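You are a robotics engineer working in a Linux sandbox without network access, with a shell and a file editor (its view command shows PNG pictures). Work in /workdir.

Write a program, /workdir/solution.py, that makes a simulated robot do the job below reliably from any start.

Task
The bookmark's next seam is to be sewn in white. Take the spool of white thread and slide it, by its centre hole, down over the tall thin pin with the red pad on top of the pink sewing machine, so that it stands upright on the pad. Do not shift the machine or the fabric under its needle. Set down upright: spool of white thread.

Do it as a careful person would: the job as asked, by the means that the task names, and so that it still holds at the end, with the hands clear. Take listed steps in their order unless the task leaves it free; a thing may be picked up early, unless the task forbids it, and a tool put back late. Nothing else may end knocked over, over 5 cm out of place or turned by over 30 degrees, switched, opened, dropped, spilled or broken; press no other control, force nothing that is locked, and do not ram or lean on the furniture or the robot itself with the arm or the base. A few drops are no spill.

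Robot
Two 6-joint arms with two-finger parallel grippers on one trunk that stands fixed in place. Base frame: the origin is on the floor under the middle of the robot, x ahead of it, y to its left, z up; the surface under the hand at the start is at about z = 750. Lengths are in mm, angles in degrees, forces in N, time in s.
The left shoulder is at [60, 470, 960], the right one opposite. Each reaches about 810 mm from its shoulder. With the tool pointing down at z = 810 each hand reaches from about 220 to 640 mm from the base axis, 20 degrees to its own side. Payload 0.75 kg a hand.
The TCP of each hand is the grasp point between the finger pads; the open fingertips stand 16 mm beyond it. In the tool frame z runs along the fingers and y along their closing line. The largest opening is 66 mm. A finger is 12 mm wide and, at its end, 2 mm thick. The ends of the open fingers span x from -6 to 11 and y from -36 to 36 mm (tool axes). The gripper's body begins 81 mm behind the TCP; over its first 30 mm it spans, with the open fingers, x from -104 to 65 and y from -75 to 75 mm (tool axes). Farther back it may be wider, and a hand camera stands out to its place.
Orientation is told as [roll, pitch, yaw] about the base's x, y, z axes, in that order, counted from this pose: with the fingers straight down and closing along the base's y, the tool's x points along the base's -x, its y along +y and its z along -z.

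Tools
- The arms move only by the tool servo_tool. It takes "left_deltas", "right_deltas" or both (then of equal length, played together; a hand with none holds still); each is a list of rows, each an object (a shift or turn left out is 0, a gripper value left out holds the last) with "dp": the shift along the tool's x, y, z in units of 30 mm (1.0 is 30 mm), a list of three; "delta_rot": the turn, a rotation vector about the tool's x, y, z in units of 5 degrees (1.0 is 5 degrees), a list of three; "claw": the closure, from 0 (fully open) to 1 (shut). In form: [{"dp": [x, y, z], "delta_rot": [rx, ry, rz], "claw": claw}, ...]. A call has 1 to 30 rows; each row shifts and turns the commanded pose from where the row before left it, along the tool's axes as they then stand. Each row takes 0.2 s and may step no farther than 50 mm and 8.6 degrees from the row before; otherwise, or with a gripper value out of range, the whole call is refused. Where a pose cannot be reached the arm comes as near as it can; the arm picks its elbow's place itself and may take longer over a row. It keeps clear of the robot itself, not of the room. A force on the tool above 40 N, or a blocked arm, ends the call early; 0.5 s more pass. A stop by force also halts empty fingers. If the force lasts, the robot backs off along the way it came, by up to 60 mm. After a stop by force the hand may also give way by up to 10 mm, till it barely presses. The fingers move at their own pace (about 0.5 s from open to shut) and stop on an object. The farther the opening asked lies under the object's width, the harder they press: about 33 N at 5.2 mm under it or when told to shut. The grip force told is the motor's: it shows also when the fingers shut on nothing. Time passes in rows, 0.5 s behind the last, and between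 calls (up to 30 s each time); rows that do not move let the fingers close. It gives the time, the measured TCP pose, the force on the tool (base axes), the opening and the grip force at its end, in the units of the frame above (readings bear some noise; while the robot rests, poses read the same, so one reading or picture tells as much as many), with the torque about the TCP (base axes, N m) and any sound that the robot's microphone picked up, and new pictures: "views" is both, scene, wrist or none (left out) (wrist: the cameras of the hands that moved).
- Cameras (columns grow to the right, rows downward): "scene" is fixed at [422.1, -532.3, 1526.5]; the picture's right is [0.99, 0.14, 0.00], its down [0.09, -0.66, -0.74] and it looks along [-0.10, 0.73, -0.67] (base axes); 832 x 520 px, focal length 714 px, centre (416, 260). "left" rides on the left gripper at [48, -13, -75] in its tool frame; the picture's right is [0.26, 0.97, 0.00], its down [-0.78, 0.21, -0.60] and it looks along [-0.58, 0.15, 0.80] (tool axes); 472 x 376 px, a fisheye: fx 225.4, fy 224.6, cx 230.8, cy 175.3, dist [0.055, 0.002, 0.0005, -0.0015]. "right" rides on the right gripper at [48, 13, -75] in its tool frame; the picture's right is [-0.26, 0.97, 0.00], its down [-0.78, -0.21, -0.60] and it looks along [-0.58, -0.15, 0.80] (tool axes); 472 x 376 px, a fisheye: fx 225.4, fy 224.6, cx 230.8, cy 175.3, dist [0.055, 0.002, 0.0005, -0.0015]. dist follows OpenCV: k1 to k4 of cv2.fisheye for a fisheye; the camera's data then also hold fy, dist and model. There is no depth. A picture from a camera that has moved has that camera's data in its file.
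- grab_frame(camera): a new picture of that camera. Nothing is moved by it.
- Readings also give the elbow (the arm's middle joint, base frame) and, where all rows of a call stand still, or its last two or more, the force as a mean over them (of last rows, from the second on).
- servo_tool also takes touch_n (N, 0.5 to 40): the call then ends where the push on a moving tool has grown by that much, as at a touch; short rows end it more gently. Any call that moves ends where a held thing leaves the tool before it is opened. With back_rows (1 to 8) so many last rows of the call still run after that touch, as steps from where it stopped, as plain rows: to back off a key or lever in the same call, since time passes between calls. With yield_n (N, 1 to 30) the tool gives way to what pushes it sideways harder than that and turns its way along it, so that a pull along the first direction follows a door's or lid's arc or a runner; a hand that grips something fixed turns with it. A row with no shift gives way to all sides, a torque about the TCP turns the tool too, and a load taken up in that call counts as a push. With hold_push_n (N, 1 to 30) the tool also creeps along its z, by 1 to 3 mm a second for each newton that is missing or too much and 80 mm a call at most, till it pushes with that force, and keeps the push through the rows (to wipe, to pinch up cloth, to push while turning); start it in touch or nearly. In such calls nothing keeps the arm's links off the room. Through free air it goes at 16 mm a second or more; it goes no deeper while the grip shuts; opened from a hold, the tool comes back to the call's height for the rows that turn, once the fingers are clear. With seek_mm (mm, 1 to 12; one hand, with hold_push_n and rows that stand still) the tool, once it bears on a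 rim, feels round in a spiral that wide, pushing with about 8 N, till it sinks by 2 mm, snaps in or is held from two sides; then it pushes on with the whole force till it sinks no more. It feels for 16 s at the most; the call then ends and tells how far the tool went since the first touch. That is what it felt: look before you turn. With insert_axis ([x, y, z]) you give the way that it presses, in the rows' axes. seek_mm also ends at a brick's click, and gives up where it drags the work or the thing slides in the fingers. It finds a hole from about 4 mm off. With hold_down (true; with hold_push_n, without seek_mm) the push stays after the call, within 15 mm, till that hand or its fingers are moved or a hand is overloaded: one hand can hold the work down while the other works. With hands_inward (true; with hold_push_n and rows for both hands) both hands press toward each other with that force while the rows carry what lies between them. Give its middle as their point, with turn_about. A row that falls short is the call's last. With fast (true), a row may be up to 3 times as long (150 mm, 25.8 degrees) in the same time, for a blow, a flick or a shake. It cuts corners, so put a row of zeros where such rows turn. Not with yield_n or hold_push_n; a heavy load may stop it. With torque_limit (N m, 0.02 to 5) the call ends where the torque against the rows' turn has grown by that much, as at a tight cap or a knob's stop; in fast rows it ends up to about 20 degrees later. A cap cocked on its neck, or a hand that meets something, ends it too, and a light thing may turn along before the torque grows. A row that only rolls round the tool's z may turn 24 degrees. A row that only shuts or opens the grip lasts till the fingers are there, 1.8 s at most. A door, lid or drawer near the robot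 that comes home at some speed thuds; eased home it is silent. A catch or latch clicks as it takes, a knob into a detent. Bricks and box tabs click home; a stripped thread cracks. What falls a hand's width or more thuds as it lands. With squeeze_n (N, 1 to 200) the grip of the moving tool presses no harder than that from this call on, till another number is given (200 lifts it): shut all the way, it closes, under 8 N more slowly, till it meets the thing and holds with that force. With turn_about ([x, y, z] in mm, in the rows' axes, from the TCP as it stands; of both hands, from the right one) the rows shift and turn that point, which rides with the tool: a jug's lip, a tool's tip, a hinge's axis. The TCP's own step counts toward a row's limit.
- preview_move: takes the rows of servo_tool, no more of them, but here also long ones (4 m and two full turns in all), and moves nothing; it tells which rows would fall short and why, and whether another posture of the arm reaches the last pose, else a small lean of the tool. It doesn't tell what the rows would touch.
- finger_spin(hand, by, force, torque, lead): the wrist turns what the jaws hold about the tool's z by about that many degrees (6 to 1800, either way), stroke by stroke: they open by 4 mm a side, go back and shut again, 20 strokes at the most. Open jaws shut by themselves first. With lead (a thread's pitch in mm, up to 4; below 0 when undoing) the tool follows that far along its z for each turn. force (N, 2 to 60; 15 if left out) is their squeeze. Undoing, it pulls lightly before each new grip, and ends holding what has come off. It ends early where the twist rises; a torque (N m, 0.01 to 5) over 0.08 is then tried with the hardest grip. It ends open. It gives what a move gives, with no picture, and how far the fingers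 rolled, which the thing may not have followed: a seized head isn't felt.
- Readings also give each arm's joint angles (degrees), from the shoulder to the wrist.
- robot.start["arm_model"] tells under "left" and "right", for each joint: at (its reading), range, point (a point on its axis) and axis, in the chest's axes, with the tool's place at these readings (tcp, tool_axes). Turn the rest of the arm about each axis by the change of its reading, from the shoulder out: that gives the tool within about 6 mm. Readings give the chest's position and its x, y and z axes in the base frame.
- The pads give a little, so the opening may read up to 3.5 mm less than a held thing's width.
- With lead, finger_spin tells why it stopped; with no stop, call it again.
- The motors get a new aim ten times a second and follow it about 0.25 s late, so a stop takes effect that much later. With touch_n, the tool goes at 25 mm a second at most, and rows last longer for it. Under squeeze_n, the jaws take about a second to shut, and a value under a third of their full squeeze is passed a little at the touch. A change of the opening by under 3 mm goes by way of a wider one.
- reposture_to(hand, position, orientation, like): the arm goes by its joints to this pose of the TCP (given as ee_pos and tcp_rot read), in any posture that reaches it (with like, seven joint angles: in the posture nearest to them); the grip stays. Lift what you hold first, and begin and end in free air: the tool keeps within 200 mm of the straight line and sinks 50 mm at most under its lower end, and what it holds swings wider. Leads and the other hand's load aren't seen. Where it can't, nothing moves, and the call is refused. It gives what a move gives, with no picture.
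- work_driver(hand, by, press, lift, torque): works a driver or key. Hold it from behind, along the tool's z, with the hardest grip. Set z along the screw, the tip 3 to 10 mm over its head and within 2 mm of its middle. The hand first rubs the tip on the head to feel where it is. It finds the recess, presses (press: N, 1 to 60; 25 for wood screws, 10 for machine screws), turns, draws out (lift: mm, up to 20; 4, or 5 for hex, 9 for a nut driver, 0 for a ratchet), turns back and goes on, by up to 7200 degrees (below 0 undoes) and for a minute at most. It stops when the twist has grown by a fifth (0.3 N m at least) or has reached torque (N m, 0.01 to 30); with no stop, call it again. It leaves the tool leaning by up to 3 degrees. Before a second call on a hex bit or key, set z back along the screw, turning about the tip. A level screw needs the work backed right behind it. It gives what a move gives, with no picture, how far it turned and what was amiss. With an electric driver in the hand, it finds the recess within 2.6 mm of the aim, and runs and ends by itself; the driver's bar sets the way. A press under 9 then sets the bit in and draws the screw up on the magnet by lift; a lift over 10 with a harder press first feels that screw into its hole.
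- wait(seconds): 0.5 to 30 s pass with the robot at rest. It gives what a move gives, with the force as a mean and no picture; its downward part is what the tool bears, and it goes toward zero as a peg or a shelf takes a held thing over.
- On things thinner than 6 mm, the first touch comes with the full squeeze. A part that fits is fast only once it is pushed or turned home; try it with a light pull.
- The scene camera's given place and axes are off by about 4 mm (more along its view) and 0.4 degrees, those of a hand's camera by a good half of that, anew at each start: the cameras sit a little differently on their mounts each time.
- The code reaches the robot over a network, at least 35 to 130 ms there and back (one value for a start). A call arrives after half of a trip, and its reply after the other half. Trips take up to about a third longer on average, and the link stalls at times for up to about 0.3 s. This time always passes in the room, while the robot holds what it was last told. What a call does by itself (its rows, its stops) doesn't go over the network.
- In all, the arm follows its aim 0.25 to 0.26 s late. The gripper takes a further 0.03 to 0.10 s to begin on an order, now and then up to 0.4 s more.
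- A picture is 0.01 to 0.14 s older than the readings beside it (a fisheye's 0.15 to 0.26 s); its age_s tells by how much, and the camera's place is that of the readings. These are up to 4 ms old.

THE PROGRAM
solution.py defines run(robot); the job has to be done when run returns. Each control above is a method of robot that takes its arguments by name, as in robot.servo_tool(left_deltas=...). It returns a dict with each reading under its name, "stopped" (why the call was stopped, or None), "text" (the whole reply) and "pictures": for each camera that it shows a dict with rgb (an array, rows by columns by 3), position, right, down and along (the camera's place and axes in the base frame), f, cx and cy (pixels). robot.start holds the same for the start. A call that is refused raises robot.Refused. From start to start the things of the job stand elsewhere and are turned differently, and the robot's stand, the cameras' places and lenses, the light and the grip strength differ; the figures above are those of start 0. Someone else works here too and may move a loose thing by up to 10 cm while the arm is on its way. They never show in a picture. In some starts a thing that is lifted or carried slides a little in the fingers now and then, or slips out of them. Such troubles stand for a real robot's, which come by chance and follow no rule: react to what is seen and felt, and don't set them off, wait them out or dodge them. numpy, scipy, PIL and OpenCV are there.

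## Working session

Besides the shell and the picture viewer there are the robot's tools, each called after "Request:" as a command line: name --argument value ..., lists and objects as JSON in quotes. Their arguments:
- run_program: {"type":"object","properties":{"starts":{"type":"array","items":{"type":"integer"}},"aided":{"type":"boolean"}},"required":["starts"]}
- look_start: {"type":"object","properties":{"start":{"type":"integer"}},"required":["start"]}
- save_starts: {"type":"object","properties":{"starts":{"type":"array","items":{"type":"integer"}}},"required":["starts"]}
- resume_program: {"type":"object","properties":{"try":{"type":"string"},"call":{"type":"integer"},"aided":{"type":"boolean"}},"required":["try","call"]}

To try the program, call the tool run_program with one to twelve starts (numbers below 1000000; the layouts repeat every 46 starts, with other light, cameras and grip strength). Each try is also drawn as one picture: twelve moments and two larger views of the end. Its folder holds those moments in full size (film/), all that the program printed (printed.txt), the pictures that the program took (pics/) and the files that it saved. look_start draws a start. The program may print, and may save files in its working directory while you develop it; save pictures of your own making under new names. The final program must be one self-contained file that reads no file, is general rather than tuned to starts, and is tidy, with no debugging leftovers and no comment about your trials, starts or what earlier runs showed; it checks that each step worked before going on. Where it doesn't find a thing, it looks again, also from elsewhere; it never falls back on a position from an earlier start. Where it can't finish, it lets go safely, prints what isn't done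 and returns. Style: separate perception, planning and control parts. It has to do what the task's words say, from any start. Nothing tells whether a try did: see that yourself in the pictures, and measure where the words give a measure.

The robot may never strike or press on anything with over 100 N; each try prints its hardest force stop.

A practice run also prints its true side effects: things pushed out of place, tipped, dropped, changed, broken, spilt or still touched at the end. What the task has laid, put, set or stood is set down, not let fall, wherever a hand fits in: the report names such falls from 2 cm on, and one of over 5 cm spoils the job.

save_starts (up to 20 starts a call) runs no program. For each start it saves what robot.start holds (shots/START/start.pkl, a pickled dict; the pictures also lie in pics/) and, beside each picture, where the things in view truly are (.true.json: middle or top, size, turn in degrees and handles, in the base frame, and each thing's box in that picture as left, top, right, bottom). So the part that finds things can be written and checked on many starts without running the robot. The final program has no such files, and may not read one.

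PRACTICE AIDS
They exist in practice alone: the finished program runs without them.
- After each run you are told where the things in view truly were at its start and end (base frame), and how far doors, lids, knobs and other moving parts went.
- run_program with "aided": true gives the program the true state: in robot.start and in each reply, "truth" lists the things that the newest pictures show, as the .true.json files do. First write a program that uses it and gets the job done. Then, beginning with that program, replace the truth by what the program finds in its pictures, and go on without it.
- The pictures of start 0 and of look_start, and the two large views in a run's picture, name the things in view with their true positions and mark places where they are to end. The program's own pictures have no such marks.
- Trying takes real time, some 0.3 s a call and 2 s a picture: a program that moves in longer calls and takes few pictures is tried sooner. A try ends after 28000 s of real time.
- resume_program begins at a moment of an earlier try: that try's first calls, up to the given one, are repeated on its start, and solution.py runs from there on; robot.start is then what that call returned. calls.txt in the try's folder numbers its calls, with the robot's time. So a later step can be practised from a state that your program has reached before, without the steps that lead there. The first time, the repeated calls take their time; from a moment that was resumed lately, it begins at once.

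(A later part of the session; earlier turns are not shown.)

Request:
run_program --starts '[37,38,39,40,41,65]' --aided true

```text
start 37: the program ran to its end; ended at 223 s after 195 calls; force stops 0; side effects: none; picture: runs/019_start37/film.png
truly, at the start (base frame, mm): spool of white thread middle [246.0, 0.0, 771.0], turned 129.0 degrees; spool pin top [572.0, 60.0, 969.0], turned -90.0 degrees; thread tension knob middle [516.0, 100.0, 924.0], turned to 135.0 degrees (shut 0.0, open 270.0); spindle cap middle [517.0, 51.0, 925.0], turned -90.0 degrees; top thread bobbin middle [525.0, 51.0, 924.0], turned -90.0 degrees; bobbin winder spindle middle [572.0, 18.0, 974.0], turned to -0.0 degrees (shut 0.0, open 360.0); handwheel middle [566.0, -43.0, 908.0], turned to -0.0 degrees (shut 0.0, open 360.0); start and stop button middle [521.0, 0.0, 854.0], slid to -0.0 (shut 0.0, open 2.0); bobbin cover middle [535.0, 130.0, 802.0], slid to 0.0 (shut 0.0, open 34.0); sewing machine middle [564.0, 79.0, 879.0], turned -90.0 degrees; lint brush middle [491.0, -116.0, 754.0], turned -82.0 degrees; presser foot middle [575.0, 129.0, 820.0], slid to 0.5 (shut 0.0, open 7.0); dotted fabric piece middle [561.0, 164.0, 802.0], its own corners [[517.0, 205.0, 795.0], [517.0, 123.0, 804.0], [605.0, 123.0, 804.0], [605.0, 204.0, 790.0]], 96% lying open
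truly, at the end (base frame, mm): spool of white thread middle [572.0, 61.0, 990.0], turned -25.0 degrees; spool pin top [572.0, 60.0, 969.0], turned -90.0 degrees; thread take-up lever middle [538.0, 117.0, 942.0], turned to 0.2 degrees (shut 0.0, open 60.0); thread tension knob middle [516.0, 100.0, 924.0], turned to 135.0 degrees (shut 0.0, open 270.0); spindle cap middle [517.0, 51.0, 925.0], turned -90.0 degrees; top thread bobbin middle [525.0, 51.0, 924.0], turned -90.0 degrees; checked cotton middle [595.0, -425.0, 764.0], its own corners [[512.0, -322.0, 768.0], [509.0, -516.0, 763.0], [666.0, -523.0, 763.0], [669.0, -329.0, 764.0]], 100% lying open
truly, parts that move: thread tension knob turns from 0 (shut) to 270 (open) degrees: 135 at the start, 135 to 135 on the way, 135 at the end; bobbin winder spindle turns from 0 (shut) to 360 (open) degrees: -0 at the start, -0 to -0 on the way, -0 at the end; handwheel turns from 0 (shut) to 360 (open) degrees: -0 at the start, -0 to -0 on the way, -0 at the end; start and stop button slides from 0 (shut) to 2 (open) mm: -0 at the start, -0 to -0 on the way, -0 at the end; bobbin cover slides from 0 (shut) to 34 (open) mm: 0 at the start, 0 to 0 on the way, 0 at the end; presser foot slides from 0 (shut) to 7 (open) mm: 0.5 at the start, 0.5 to 0.6 on the way, 0.5 at the end; needle bar slides from 0 (shut) to 15 (open) mm: 0.1 at the start, -0.1 to 0.6 on the way, 0.1 at the end; presser foot lever turns from 0 (shut) to 75 (open) degrees: -0 at the start, -0 to -0 on the way, -0 at the end
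Trying again: test drop
Done: the spool of white thread stands on the pad, over the pin.

start 38: the program ran to its end; ended at 195 s after 113 calls; force stops 0; side effects: spool white tipped; picture: runs/019_start38/film.png
truly, at the start (base frame, mm): spool of white thread middle [235.0, -106.0, 771.0], turned -48.0 degrees; spool pin top [472.0, 110.0, 969.0], turned -90.0 degrees; spindle cap middle [417.0, 101.0, 925.0], turned -90.0 degrees; thread tension knob middle [416.0, 150.0, 924.0], turned to 135.0 degrees (shut 0.0, open 270.0); top thread bobbin middle [425.0, 101.0, 924.0], turned -90.0 degrees; sewing light button middle [435.0, 58.0, 930.0], slid to -0.0 (shut 0.0, open 2.0); bobbin winder spindle middle [472.0, 68.0, 974.0], turned to -0.0 degrees (shut 0.0, open 360.0); handwheel middle [466.0, 7.0, 908.0], turned to -0.0 degrees (shut 0.0, open 360.0); start and stop button middle [421.0, 50.0, 854.0], slid to -0.0 (shut 0.0, open 2.0); sewing machine middle [464.0, 129.0, 879.0], turned -90.0 degrees; bobbin cover middle [435.0, 180.0, 802.0], slid to 0.0 (shut 0.0, open 34.0); presser foot middle [475.0, 179.0, 820.0], slid to 0.5 (shut 0.0, open 7.0); dotted fabric piece middle [461.0, 214.0, 802.0], its own corners [[417.0, 255.0, 795.0], [417.0, 173.0, 804.0], [505.0, 173.0, 804.0], [505.0, 254.0, 790.0]], 96% lying open; lint brush middle [391.0, -66.0, 754.0], turned -82.0 degrees
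truly, at the end (base frame, mm): spool of white thread middle [198.0, -195.0, 763.0], turned -61.0 degrees; spool pin top [472.0, 110.0, 969.0], turned -90.0 degrees; thread tension knob middle [416.0, 150.0, 924.0], turned to 135.0 degrees (shut 0.0, open 270.0); spindle cap middle [417.0, 101.0, 925.0], turned -90.0 degrees; top thread bobbin middle [425.0, 101.0, 924.0], turned -90.0 degrees; needle bar middle [470.0, 179.0, 854.0], slid to 0.1 (shut 0.0, open 15.0); bobbin winder spindle middle [472.0, 68.0, 974.0], turned to -0.0 degrees (shut 0.0, open 360.0); sewing light button middle [435.0, 58.0, 930.0], slid to -0.0 (shut 0.0, open 2.0); dotted fabric piece middle [461.0, 214.0, 802.0], its own corners [[417.0, 255.0, 795.0], [417.0, 173.0, 804.0], [505.0, 173.0, 804.0], [505.0, 254.0, 790.0]], 96% lying open; floral fabric piece middle [462.0, 215.0, 800.0], its own corners [[418.0, 254.0, 788.0], [418.0, 174.0, 803.0], [506.0, 174.0, 803.0], [506.0, 254.0, 789.0]], 98% lying open; checked cotton middle [495.0, -375.0, 764.0], its own corners [[412.0, -272.0, 768.0], [409.0, -466.0, 763.0], [566.0, -473.0, 763.0], [569.0, -279.0, 764.0]], 100% lying open; presser foot middle [475.0, 179.0, 820.0], slid to 0.5 (shut 0.0, open 7.0); bobbin cover middle [435.0, 180.0, 802.0], slid to 0.0 (shut 0.0, open 34.0); wool pressing mat middle [490.0, -370.0, 756.0], turned -90.0 degrees; sewing machine middle [464.0, 129.0, 879.0], turned -90.0 degrees; start and stop button middle [421.0, 50.0, 854.0], slid to -0.0 (shut 0.0, open 2.0)
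truly, parts that move: thread tension knob turns from 0 (shut) to 270 (open) degrees: 135 at the start, 135 to 135 on the way, 135 at the end; sewing light button slides from 0 (shut) to 2 (open) mm: -0 at the start, -0 to -0 on the way, -0 at the end; bobbin winder spindle turns from 0 (shut) to 360 (open) degrees: -0 at the start, -0 to -0 on the way, -0 at the end; handwheel turns from 0 (shut) to 360 (open) degrees: -0 at the start, -0 to -0 on the way, -0 at the end; start and stop button slides from 0 (shut) to 2 (open) mm: -0 at the start, -0 to -0 on the way, -0 at the end; bobbin cover slides from 0 (shut) to 34 (open) mm: 0 at the start, 0 to 0 on the way, 0 at the end; presser foot slides from 0 (shut) to 7 (open) mm: 0.5 at the start, 0.5 to 0.5 on the way, 0.5 at the end; speed switch slides from 0 (shut) to 10 (open) mm: 0 at the start, 0 to 0 on the way, 0 at the end
Trying again: the spool is no longer where it was
Trying again: the spool is no longer where it was
Trying again: test drop
Not done: the spool of white thread is not on the pin, as the spool of white thread was not found

start 39: the program ran to its end; ended at 149 s after 124 calls; force stops 0; side effects: none; picture: runs/019_start39/film.png
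truly, at the start (base frame, mm): spool of white thread middle [379.0, -168.0, 771.0], turned -37.0 degrees; spool pin top [572.0, 10.0, 969.0], turned -90.0 degrees; thread tension knob middle [516.0, 50.0, 924.0], turned to 135.0 degrees (shut 0.0, open 270.0); spindle cap middle [517.0, 1.0, 925.0], turned -90.0 degrees; top thread bobbin middle [525.0, 1.0, 924.0], turned -90.0 degrees; sewing light button middle [535.0, -42.0, 930.0], slid to -0.0 (shut 0.0, open 2.0); bobbin winder spindle middle [572.0, -32.0, 974.0], turned to -0.0 degrees (shut 0.0, open 360.0); handwheel middle [566.0, -93.0, 908.0], turned to -0.0 degrees (shut 0.0, open 360.0); start and stop button middle [521.0, -50.0, 854.0], slid to -0.0 (shut 0.0, open 2.0); lint brush middle [491.0, -166.0, 754.0], turned -82.0 degrees; sewing machine middle [564.0, 29.0, 879.0], turned -90.0 degrees; bobbin cover middle [535.0, 80.0, 802.0], slid to 0.0 (shut 0.0, open 34.0); presser foot middle [575.0, 79.0, 820.0], slid to 0.5 (shut 0.0, open 7.0); presser foot lever middle [608.0, 77.0, 859.0], turned to -0.0 degrees (shut 0.0, open 75.0); dotted fabric piece middle [561.0, 114.0, 802.0], its own corners [[517.0, 155.0, 795.0], [517.0, 73.0, 804.0], [605.0, 73.0, 804.0], [605.0, 154.0, 790.0]], 96% lying open; floral fabric piece middle [562.0, 115.0, 800.0], its own corners [[518.0, 154.0, 788.0], [518.0, 74.0, 803.0], [606.0, 74.0, 803.0], [606.0, 154.0, 789.0]], 98% lying open
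truly, at the end (base frame, mm): spool of white thread middle [572.0, 11.0, 990.0], turned 154.0 degrees; spool pin top [572.0, 10.0, 969.0], turned -90.0 degrees; thread take-up lever middle [538.0, 67.0, 942.0], turned to 0.2 degrees (shut 0.0, open 60.0); thread tension knob middle [516.0, 50.0, 924.0], turned to 135.0 degrees (shut 0.0, open 270.0); handwheel middle [566.0, -93.0, 908.0], turned to 0.0 degrees (shut 0.0, open 360.0); sewing light button middle [535.0, -42.0, 930.0], slid to -0.0 (shut 0.0, open 2.0); speed switch middle [528.0, -51.0, 905.0], slid to 0.0 (shut 0.0, open 10.0); bobbin winder spindle middle [572.0, -32.0, 974.0], turned to 0.0 degrees (shut 0.0, open 360.0); lint brush middle [491.0, -166.0, 754.0], turned -82.0 degrees
truly, parts that move: thread tension knob turns from 0 (shut) to 270 (open) degrees: 135 at the start, 135 to 135 on the way, 135 at the end; sewing light button slides from 0 (shut) to 2 (open) mm: -0 at the start, -0 to -0 on the way, -0 at the end; bobbin winder spindle turns from 0 (shut) to 360 (open) degrees: -0 at the start, -0 to -0 on the way, 0 at the end; handwheel turns from 0 (shut) to 360 (open) degrees: -0 at the start, -0 to -0 on the way, 0 at the end; start and stop button slides from 0 (shut) to 2 (open) mm: -0 at the start, -0 to -0 on the way, -0 at the end; bobbin cover slides from 0 (shut) to 34 (open) mm: 0 at the start, 0 to 0 on the way, 0 at the end; presser foot slides from 0 (shut) to 7 (open) mm: 0.5 at the start, 0.5 to 0.6 on the way, 0.6 at the end; presser foot lever turns from 0 (shut) to 75 (open) degrees: -0 at the start, -0 to -0 on the way, -0 at the end
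Trying again: test drop
Done: the spool of white thread stands on the pad, over the pin.

start 40: the program ran to its end; ended at 247 s after 205 calls; force stops 0; side effects: none; picture: runs/019_start40/film.png
truly, at the start (base frame, mm): spool of white thread middle [341.0, -30.0, 771.0], turned 17.0 degrees; spool pin top [522.0, 110.0, 969.0], turned -90.0 degrees; thread tension knob middle [466.0, 150.0, 924.0], turned to 135.0 degrees (shut 0.0, open 270.0); spindle cap middle [467.0, 101.0, 925.0], turned -90.0 degrees; top thread bobbin middle [475.0, 101.0, 924.0], turned -90.0 degrees; sewing light button middle [485.0, 58.0, 930.0], slid to -0.0 (shut 0.0, open 2.0); bobbin winder spindle middle [522.0, 68.0, 974.0], turned to -0.0 degrees (shut 0.0, open 360.0); speed switch middle [478.0, 49.0, 905.0], slid to 0.0 (shut 0.0, open 10.0); handwheel middle [516.0, 7.0, 908.0], turned to -0.0 degrees (shut 0.0, open 360.0); start and stop button middle [471.0, 50.0, 854.0], slid to -0.0 (shut 0.0, open 2.0); sewing machine middle [514.0, 129.0, 879.0], turned -90.0 degrees; bobbin cover middle [484.0, 180.0, 802.0], slid to 0.0 (shut 0.0, open 34.0); presser foot lever middle [558.0, 177.0, 859.0], turned to -0.0 degrees (shut 0.0, open 75.0); presser foot middle [525.0, 179.0, 820.0], slid to 0.5 (shut 0.0, open 7.0); dotted fabric piece middle [511.0, 214.0, 802.0], its own corners [[467.0, 255.0, 795.0], [467.0, 173.0, 804.0], [555.0, 173.0, 804.0], [554.0, 254.0, 790.0]], 96% lying open; lint brush middle [441.0, -66.0, 754.0], turned -82.0 degrees
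truly, at the end (base frame, mm): spool of white thread middle [523.0, 110.0, 990.0], turned -171.0 degrees; spool pin top [522.0, 110.0, 969.0], turned -90.0 degrees; thread take-up lever middle [488.0, 167.0, 942.0], turned to 0.2 degrees (shut 0.0, open 60.0); thread tension knob middle [466.0, 150.0, 924.0], turned to 135.0 degrees (shut 0.0, open 270.0); spindle cap middle [467.0, 101.0, 925.0], turned -90.0 degrees; top thread bobbin middle [475.0, 101.0, 924.0], turned -90.0 degrees; checked cotton middle [545.0, -375.0, 764.0], its own corners [[462.0, -272.0, 768.0], [459.0, -466.0, 763.0], [616.0, -473.0, 763.0], [619.0, -279.0, 764.0]], 100% lying open; wool pressing mat middle [540.0, -370.0, 756.0], turned -90.0 degrees; bobbin winder spindle middle [522.0, 68.0, 974.0], turned to -0.0 degrees (shut 0.0, open 360.0); dotted fabric piece middle [510.0, 214.0, 802.0], its own corners [[467.0, 255.0, 794.0], [467.0, 173.0, 804.0], [555.0, 173.0, 804.0], [554.0, 254.0, 790.0]], 99% lying open; floral fabric piece middle [512.0, 215.0, 800.0], its own corners [[468.0, 254.0, 788.0], [468.0, 174.0, 803.0], [556.0, 174.0, 803.0], [556.0, 254.0, 788.0]], 98% lying open; sewing light button middle [485.0, 58.0, 930.0], slid to -0.0 (shut 0.0, open 2.0); bobbin cover middle [485.0, 180.0, 802.0], slid to 0.0 (shut 0.0, open 34.0)
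truly, parts that move: thread tension knob turns from 0 (shut) to 270 (open) degrees: 135 at the start, 135 to 135 on the way, 135 at the end; sewing light button slides from 0 (shut) to 2 (open) mm: -0 at the start, -0 to -0 on the way, -0 at the end; bobbin winder spindle turns from 0 (shut) to 360 (open) degrees: -0 at the start, -0 to -0 on the way, -0 at the end; speed switch slides from 0 (shut) to 10 (open) mm: 0 at the start, 0 to 0 on the way, 0 at the end; handwheel turns from 0 (shut) to 360 (open) degrees: -0 at the start, -0 to -0 on the way, -0 at the end; start and stop button slides from 0 (shut) to 2 (open) mm: -0 at the start, -0 to -0 on the way, -0 at the end; bobbin cover slides from 0 (shut) to 34 (open) mm: 0 at the start, 0 to 0 on the way, 0 at the end; presser foot lever turns from 0 (shut) to 75 (open) degrees: -0 at the start, -0 to -0 on the way, -0 at the end
Trying again: test drop
Trying again: the spool is no longer where it was
Done: the spool of white thread stands on the pad, over the pin.

start 41: the program ran to its end; ended at 60 s after 48 calls; force stops 0; side effects: spool white tipped; spool of white thread was let fall 4 cm into its place; picture: runs/019_start41/film.png
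truly, at the start (base frame, mm): spool of white thread middle [249.0, 23.0, 771.0], turned -118.0 degrees; spool pin top [522.0, 60.0, 969.0], turned -90.0 degrees; thread tension knob middle [466.0, 100.0, 924.0], turned to 135.0 degrees (shut 0.0, open 270.0); sewing light button middle [485.0, 8.0, 930.0], slid to -0.0 (shut 0.0, open 2.0); spindle cap middle [467.0, 51.0, 925.0], turned -90.0 degrees; top thread bobbin middle [475.0, 51.0, 924.0], turned -90.0 degrees; bobbin winder spindle middle [522.0, 18.0, 974.0], turned to -0.0 degrees (shut 0.0, open 360.0); handwheel middle [516.0, -43.0, 908.0], turned to -0.0 degrees (shut 0.0, open 360.0); start and stop button middle [471.0, 0.0, 854.0], slid to -0.0 (shut 0.0, open 2.0); bobbin cover middle [484.0, 130.0, 802.0], slid to 0.0 (shut 0.0, open 34.0); presser foot lever middle [558.0, 127.0, 859.0], turned to -0.0 degrees (shut 0.0, open 75.0); sewing machine middle [514.0, 79.0, 879.0], turned -90.0 degrees; presser foot middle [525.0, 129.0, 820.0], slid to 0.5 (shut 0.0, open 7.0); dotted fabric piece middle [511.0, 164.0, 802.0], its own corners [[467.0, 205.0, 795.0], [467.0, 123.0, 804.0], [555.0, 123.0, 804.0], [554.0, 204.0, 790.0]], 96% lying open; floral fabric piece middle [512.0, 165.0, 800.0], its own corners [[468.0, 204.0, 788.0], [468.0, 124.0, 803.0], [556.0, 124.0, 803.0], [556.0, 205.0, 789.0]], 98% lying open; lint brush middle [441.0, -116.0, 754.0], turned -82.0 degrees
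truly, at the end (base frame, mm): spool of white thread middle [216.0, -11.0, 763.0], turned 148.0 degrees; spool pin top [522.0, 60.0, 969.0], turned -90.0 degrees; thread tension knob middle [466.0, 100.0, 924.0], turned to 135.0 degrees (shut 0.0, open 270.0); spindle cap middle [467.0, 51.0, 925.0], turned -90.0 degrees; top thread bobbin middle [475.0, 51.0, 924.0], turned -90.0 degrees; checked cotton middle [545.0, -425.0, 764.0], its own corners [[462.0, -322.0, 768.0], [459.0, -516.0, 763.0], [616.0, -523.0, 763.0], [619.0, -329.0, 764.0]], 100% lying open; wool pressing mat middle [540.0, -420.0, 756.0], turned -90.0 degrees; handwheel middle [516.0, -43.0, 908.0], turned to -0.0 degrees (shut 0.0, open 360.0); dotted fabric piece middle [511.0, 164.0, 802.0], its own corners [[467.0, 205.0, 795.0], [467.0, 123.0, 804.0], [555.0, 123.0, 804.0], [554.0, 204.0, 790.0]], 96% lying open; floral fabric piece middle [512.0, 165.0, 800.0], its own corners [[468.0, 204.0, 788.0], [468.0, 124.0, 803.0], [556.0, 124.0, 803.0], [556.0, 205.0, 789.0]], 98% lying open; presser foot lever middle [558.0, 127.0, 859.0], turned to -0.0 degrees (shut 0.0, open 75.0); bobbin winder spindle middle [522.0, 18.0, 974.0], turned to -0.0 degrees (shut 0.0, open 360.0); bobbin cover middle [484.0, 130.0, 802.0], slid to 0.0 (shut 0.0, open 34.0); presser foot middle [525.0, 129.0, 820.0], slid to 0.5 (shut 0.0, open 7.0)
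truly, parts that move: thread tension knob turns from 0 (shut) to 270 (open) degrees: 135 at the start, 135 to 135 on the way, 135 at the end; sewing light button slides from 0 (shut) to 2 (open) mm: -0 at the start, -0 to -0 on the way, -0 at the end; bobbin winder spindle turns from 0 (shut) to 360 (open) degrees: -0 at the start, -0 to -0 on the way, -0 at the end; handwheel turns from 0 (shut) to 360 (open) degrees: -0 at the start, -0 to -0 on the way, -0 at the end; start and stop button slides from 0 (shut) to 2 (open) mm: -0 at the start, -0 to -0 on the way, -0 at the end; bobbin cover slides from 0 (shut) to 34 (open) mm: 0 at the start, 0 to 0 on the way, 0 at the end; presser foot lever turns from 0 (shut) to 75 (open) degrees: -0 at the start, -0 to -0 on the way, -0 at the end; presser foot slides from 0 (shut) to 7 (open) mm: 0.5 at the start, 0.5 to 0.5 on the way, 0.5 at the end
Trying again: the spool is no longer where it was
Trying again: test drop
Not done: the spool of white thread is not on the pin, as the spool is out of reach

start 65: the program ran to its end; ended at 245 s after 161 calls; force stops 0; side effects: none; picture: runs/019_start65/film.png
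truly, at the start (base frame, mm): spool of white thread middle [271.0, -38.0, 771.0], turned 124.0 degrees; spool pin top [522.0, 60.0, 969.0], turned -90.0 degrees; thread tension knob middle [466.0, 100.0, 924.0], turned to 135.0 degrees (shut 0.0, open 270.0); spindle cap middle [467.0, 51.0, 925.0], turned -90.0 degrees; top thread bobbin middle [475.0, 51.0, 924.0], turned -90.0 degrees; bobbin winder spindle middle [522.0, 18.0, 974.0], turned to -0.0 degrees (shut 0.0, open 360.0); handwheel middle [516.0, -43.0, 908.0], turned to -0.0 degrees (shut 0.0, open 360.0); start and stop button middle [471.0, 0.0, 854.0], slid to -0.0 (shut 0.0, open 2.0); bobbin cover middle [484.0, 130.0, 802.0], slid to 0.0 (shut 0.0, open 34.0); presser foot lever middle [558.0, 127.0, 859.0], turned to -0.0 degrees (shut 0.0, open 75.0); sewing machine middle [514.0, 79.0, 879.0], turned -90.0 degrees; presser foot middle [525.0, 129.0, 820.0], slid to 0.5 (shut 0.0, open 7.0); dotted fabric piece middle [511.0, 164.0, 802.0], its own corners [[467.0, 205.0, 795.0], [467.0, 123.0, 804.0], [555.0, 123.0, 804.0], [554.0, 204.0, 790.0]], 96% lying open; floral fabric piece middle [512.0, 165.0, 800.0], its own corners [[468.0, 204.0, 788.0], [468.0, 124.0, 803.0], [556.0, 124.0, 803.0], [556.0, 205.0, 789.0]], 98% lying open; lint brush middle [441.0, -116.0, 754.0], turned -82.0 degrees
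truly, at the end (base frame, mm): spool of white thread middle [523.0, 60.0, 990.0], turned -121.0 degrees; spool pin top [522.0, 60.0, 969.0], turned -90.0 degrees; thread take-up lever middle [488.0, 117.0, 942.0], turned to 0.2 degrees (shut 0.0, open 60.0); thread tension knob middle [466.0, 100.0, 924.0], turned to 135.0 degrees (shut 0.0, open 270.0); spindle cap middle [467.0, 51.0, 925.0], turned -90.0 degrees; top thread bobbin middle [475.0, 51.0, 924.0], turned -90.0 degrees; needle bar middle [520.0, 129.0, 854.0], slid to 0.1 (shut 0.0, open 15.0); checked cotton middle [545.0, -425.0, 764.0], its own corners [[462.0, -322.0, 768.0], [459.0, -516.0, 763.0], [616.0, -523.0, 763.0], [619.0, -329.0, 764.0]], 100% lying open; yellow-headed pin middle [508.0, 170.0, 805.0], turned -89.0 degrees; dotted fabric piece middle [511.0, 164.0, 802.0], its own corners [[467.0, 205.0, 794.0], [467.0, 123.0, 804.0], [555.0, 123.0, 804.0], [554.0, 204.0, 790.0]], 98% lying open; wool pressing mat middle [540.0, -420.0, 756.0], turned -90.0 degrees; floral fabric piece middle [512.0, 165.0, 800.0], its own corners [[468.0, 204.0, 788.0], [468.0, 124.0, 803.0], [556.0, 124.0, 803.0], [556.0, 205.0, 788.0]], 98% lying open; presser foot lever middle [558.0, 128.0, 859.0], turned to -0.0 degrees (shut 0.0, open 75.0); bobbin winder spindle middle [522.0, 18.0, 974.0], turned to -0.0 degrees (shut 0.0, open 360.0); bobbin cover middle [485.0, 130.0, 802.0], slid to 0.0 (shut 0.0, open 34.0); presser foot middle [525.0, 129.0, 820.0], slid to 0.5 (shut 0.0, open 7.0)
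truly, parts that move: thread tension knob turns from 0 (shut) to 270 (open) degrees: 135 at the start, 135 to 135 on the way, 135 at the end; bobbin winder spindle turns from 0 (shut) to 360 (open) degrees: -0 at the start, -0 to -0 on the way, -0 at the end; handwheel turns from 0 (shut) to 360 (open) degrees: -0 at the start, -0 to -0 on the way, -0 at the end; start and stop button slides from 0 (shut) to 2 (open) mm: -0 at the start, -0 to -0 on the way, -0 at the end; bobbin cover slides from 0 (shut) to 34 (open) mm: 0 at the start, 0 to 0 on the way, 0 at the end; presser foot lever turns from 0 (shut) to 75 (open) degrees: -0 at the start, -0 to -0 on the way, -0 at the end; presser foot slides from 0 (shut) to 7 (open) mm: 0.5 at the start, 0.5 to 0.5 on the way, 0.5 at the end; sewing light button slides from 0 (shut) to 2 (open) mm: -0 at the start, -0 to -0 on the way, -0 at the end
Trying again: the spool is no longer where it was
Trying again: test drop
Done: the spool of white thread stands on the pad, over the pin.
```

```bash
cd /workdir && cut -c1-170 runs/019_start38/out.txt | grep -v ' arm ' | tail -60; echo ------; cut -c1-170 runs/019_start41/out.txt | grep -v ' arm ' | tail -14; ls runs/019_start38/pics | tail -40
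```

```text
[65|80] SETBACK test drop
[72|90] on pad [472.99 110.97 967.95] lean[1.82 3.29] sd[0.67 0.85 2.27 0.65 0.66] spool.q=0.23 miss=1.08 red=0.78
[73|90]   score score=0.43
[73|90]   score score=0.43
[73|90] search spool=None
[74|90]   score score=0.48
[74|90]   score score=0.48
[74|90] search spool=None
[77|99]   score score=0.48
[77|99]   score score=0.48
[77|99] search spool=None
[78|99]   score score=0.43
[78|99]   score score=0.43
[78|99] search spool=None
[81|109]   score score=0.48
[81|109]   score score=0.48
[81|109] search spool=None
[82|109]   score score=0.43
[82|109]   score score=0.43
[82|109] search spool=None
[85|120]   score score=0.48
[85|120]   score score=0.48
[85|120] search spool=None
[86|120]   score score=0.43
[86|120]   score score=0.43
[86|120] search spool=None
[91|137]   score score=0.48
[91|137]   score score=0.48
[91|137] search spool=None
[92|137]   score score=0.43
[92|137]   score score=0.43
[92|137] search spool=None
[95|146]   score score=0.48
[95|146]   score score=0.48
[95|146] search spool=None
[98|153]   score score=0.48
[98|153]   score score=0.48
[98|153] search spool=None
[99|153]   score score=0.43
[99|153]   score score=0.43
[99|153] search spool=None
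[102|162]   score score=0.48
[102|162]   score score=0.48
[102|162] search spool=None
[103|162]   score score=0.43
[103|162]   score score=0.43
[103|162] search spool=None
[106|173]   score score=0.48
[106|173]   score score=0.48
[106|173] search spool=None
[107|173]   score score=0.43
[107|173]   score score=0.43
[107|173] search spool=None
[110|186]   score score=0.48
[110|186]   score score=0.48
[110|186] search spool=None
[111|186]   score score=0.43
[111|186]   score score=0.43
[111|186] search spool=None
real 290s cpu 67s
------
[21|27] grasp [259.87  70.82 750.46] lean[-0.17 -0.1 ] sd[1.94 1.85 2.92 0.36 0.36] grasp=Grasp(hand='left', lean=50.0, azimuth=np.float64(-113.40260495795727), opening=6
[25|34]   score [261.32  64.9  758.38] lean[0.83 1.38] sd[0.38 0.94 0.55 0.47 0.71] score=0.88
[25|34] look [261.32  64.9  758.38] lean[0.83 1.38] sd[0.38 0.94 0.55 0.47 0.71] spool.q=0.75 TRUE ([263.0, 72.0, 771.0], 0)
[28|37] near [262.33  65.05 756.77] lean[0.89 1.55] sd[0.23 0.52 0.29 0.34 0.51] spool.q=0.67 miss=[-20.56 -48.45 -56.64] TRUE ([263.0, 72.0, 771.0], 0)
[31|39] near [263.52  64.92 755.9 ] lean[0.87 1.67] sd[0.16 0.35 0.14 0.28 0.42] spool.q=0.65 miss=[ -9.88 -24.72 -28.42] TRUE ([263.0, 72.0, 771.0], 0)
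[34|41] near [264.45  65.24 755.18] lean[0.79 1.97] sd[0.11 0.25 0.15 0.28 0.77] spool.q=0.54 miss=[ 0.71  0.33 -0.24] TRUE ([263.0, 72.0, 771.0], 0)
[42|51] DROPPED
[42|51] SETBACK test drop
[47|60] on pad [509.88  56.23 966.42] lean[-2.12  1.62] sd[0.77 1.48 1.8  0.66 1.07] spool.q=0.31 miss=10.22 red=0.68
[48|60]   score score=0.43
[48|60]   score [198.02 -27.59 759.78] lean[28.61 49.48] sd[2.12 1.5  3.03 0.96 1.06] score=0.47
[48|60] search [198.02 -27.59 759.78] lean[28.61 49.48] sd[2.12 1.5  3.03 0.96 1.06] spool.q=0.65
[48|60] grasp [198.02 -27.59 759.78] lean[28.61 49.48] sd[2.12 1.5  3.03 0.96 1.06] grasp=None
real 76s cpu 11s
082_scene.json
082_scene.png
083_scene.json
083_scene.png
084_left.json
084_left.png
088_left.json
088_left.png
089_scene.json
089_scene.png
093_left.json
093_left.png
094_scene.json
094_scene.png
098_left.json
098_left.png
099_scene.json
099_scene.png
105_left.json
105_left.png
106_scene.json
106_scene.png
109_right.json
109_right.png
113_right.json
113_right.png
114_scene.json
114_scene.png
117_right.json
117_right.png
118_scene.json
118_scene.png
121_right.json
121_right.png
122_scene.json
122_scene.png
126_right.json
126_right.png
127_scene.json
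127_scene.png
```

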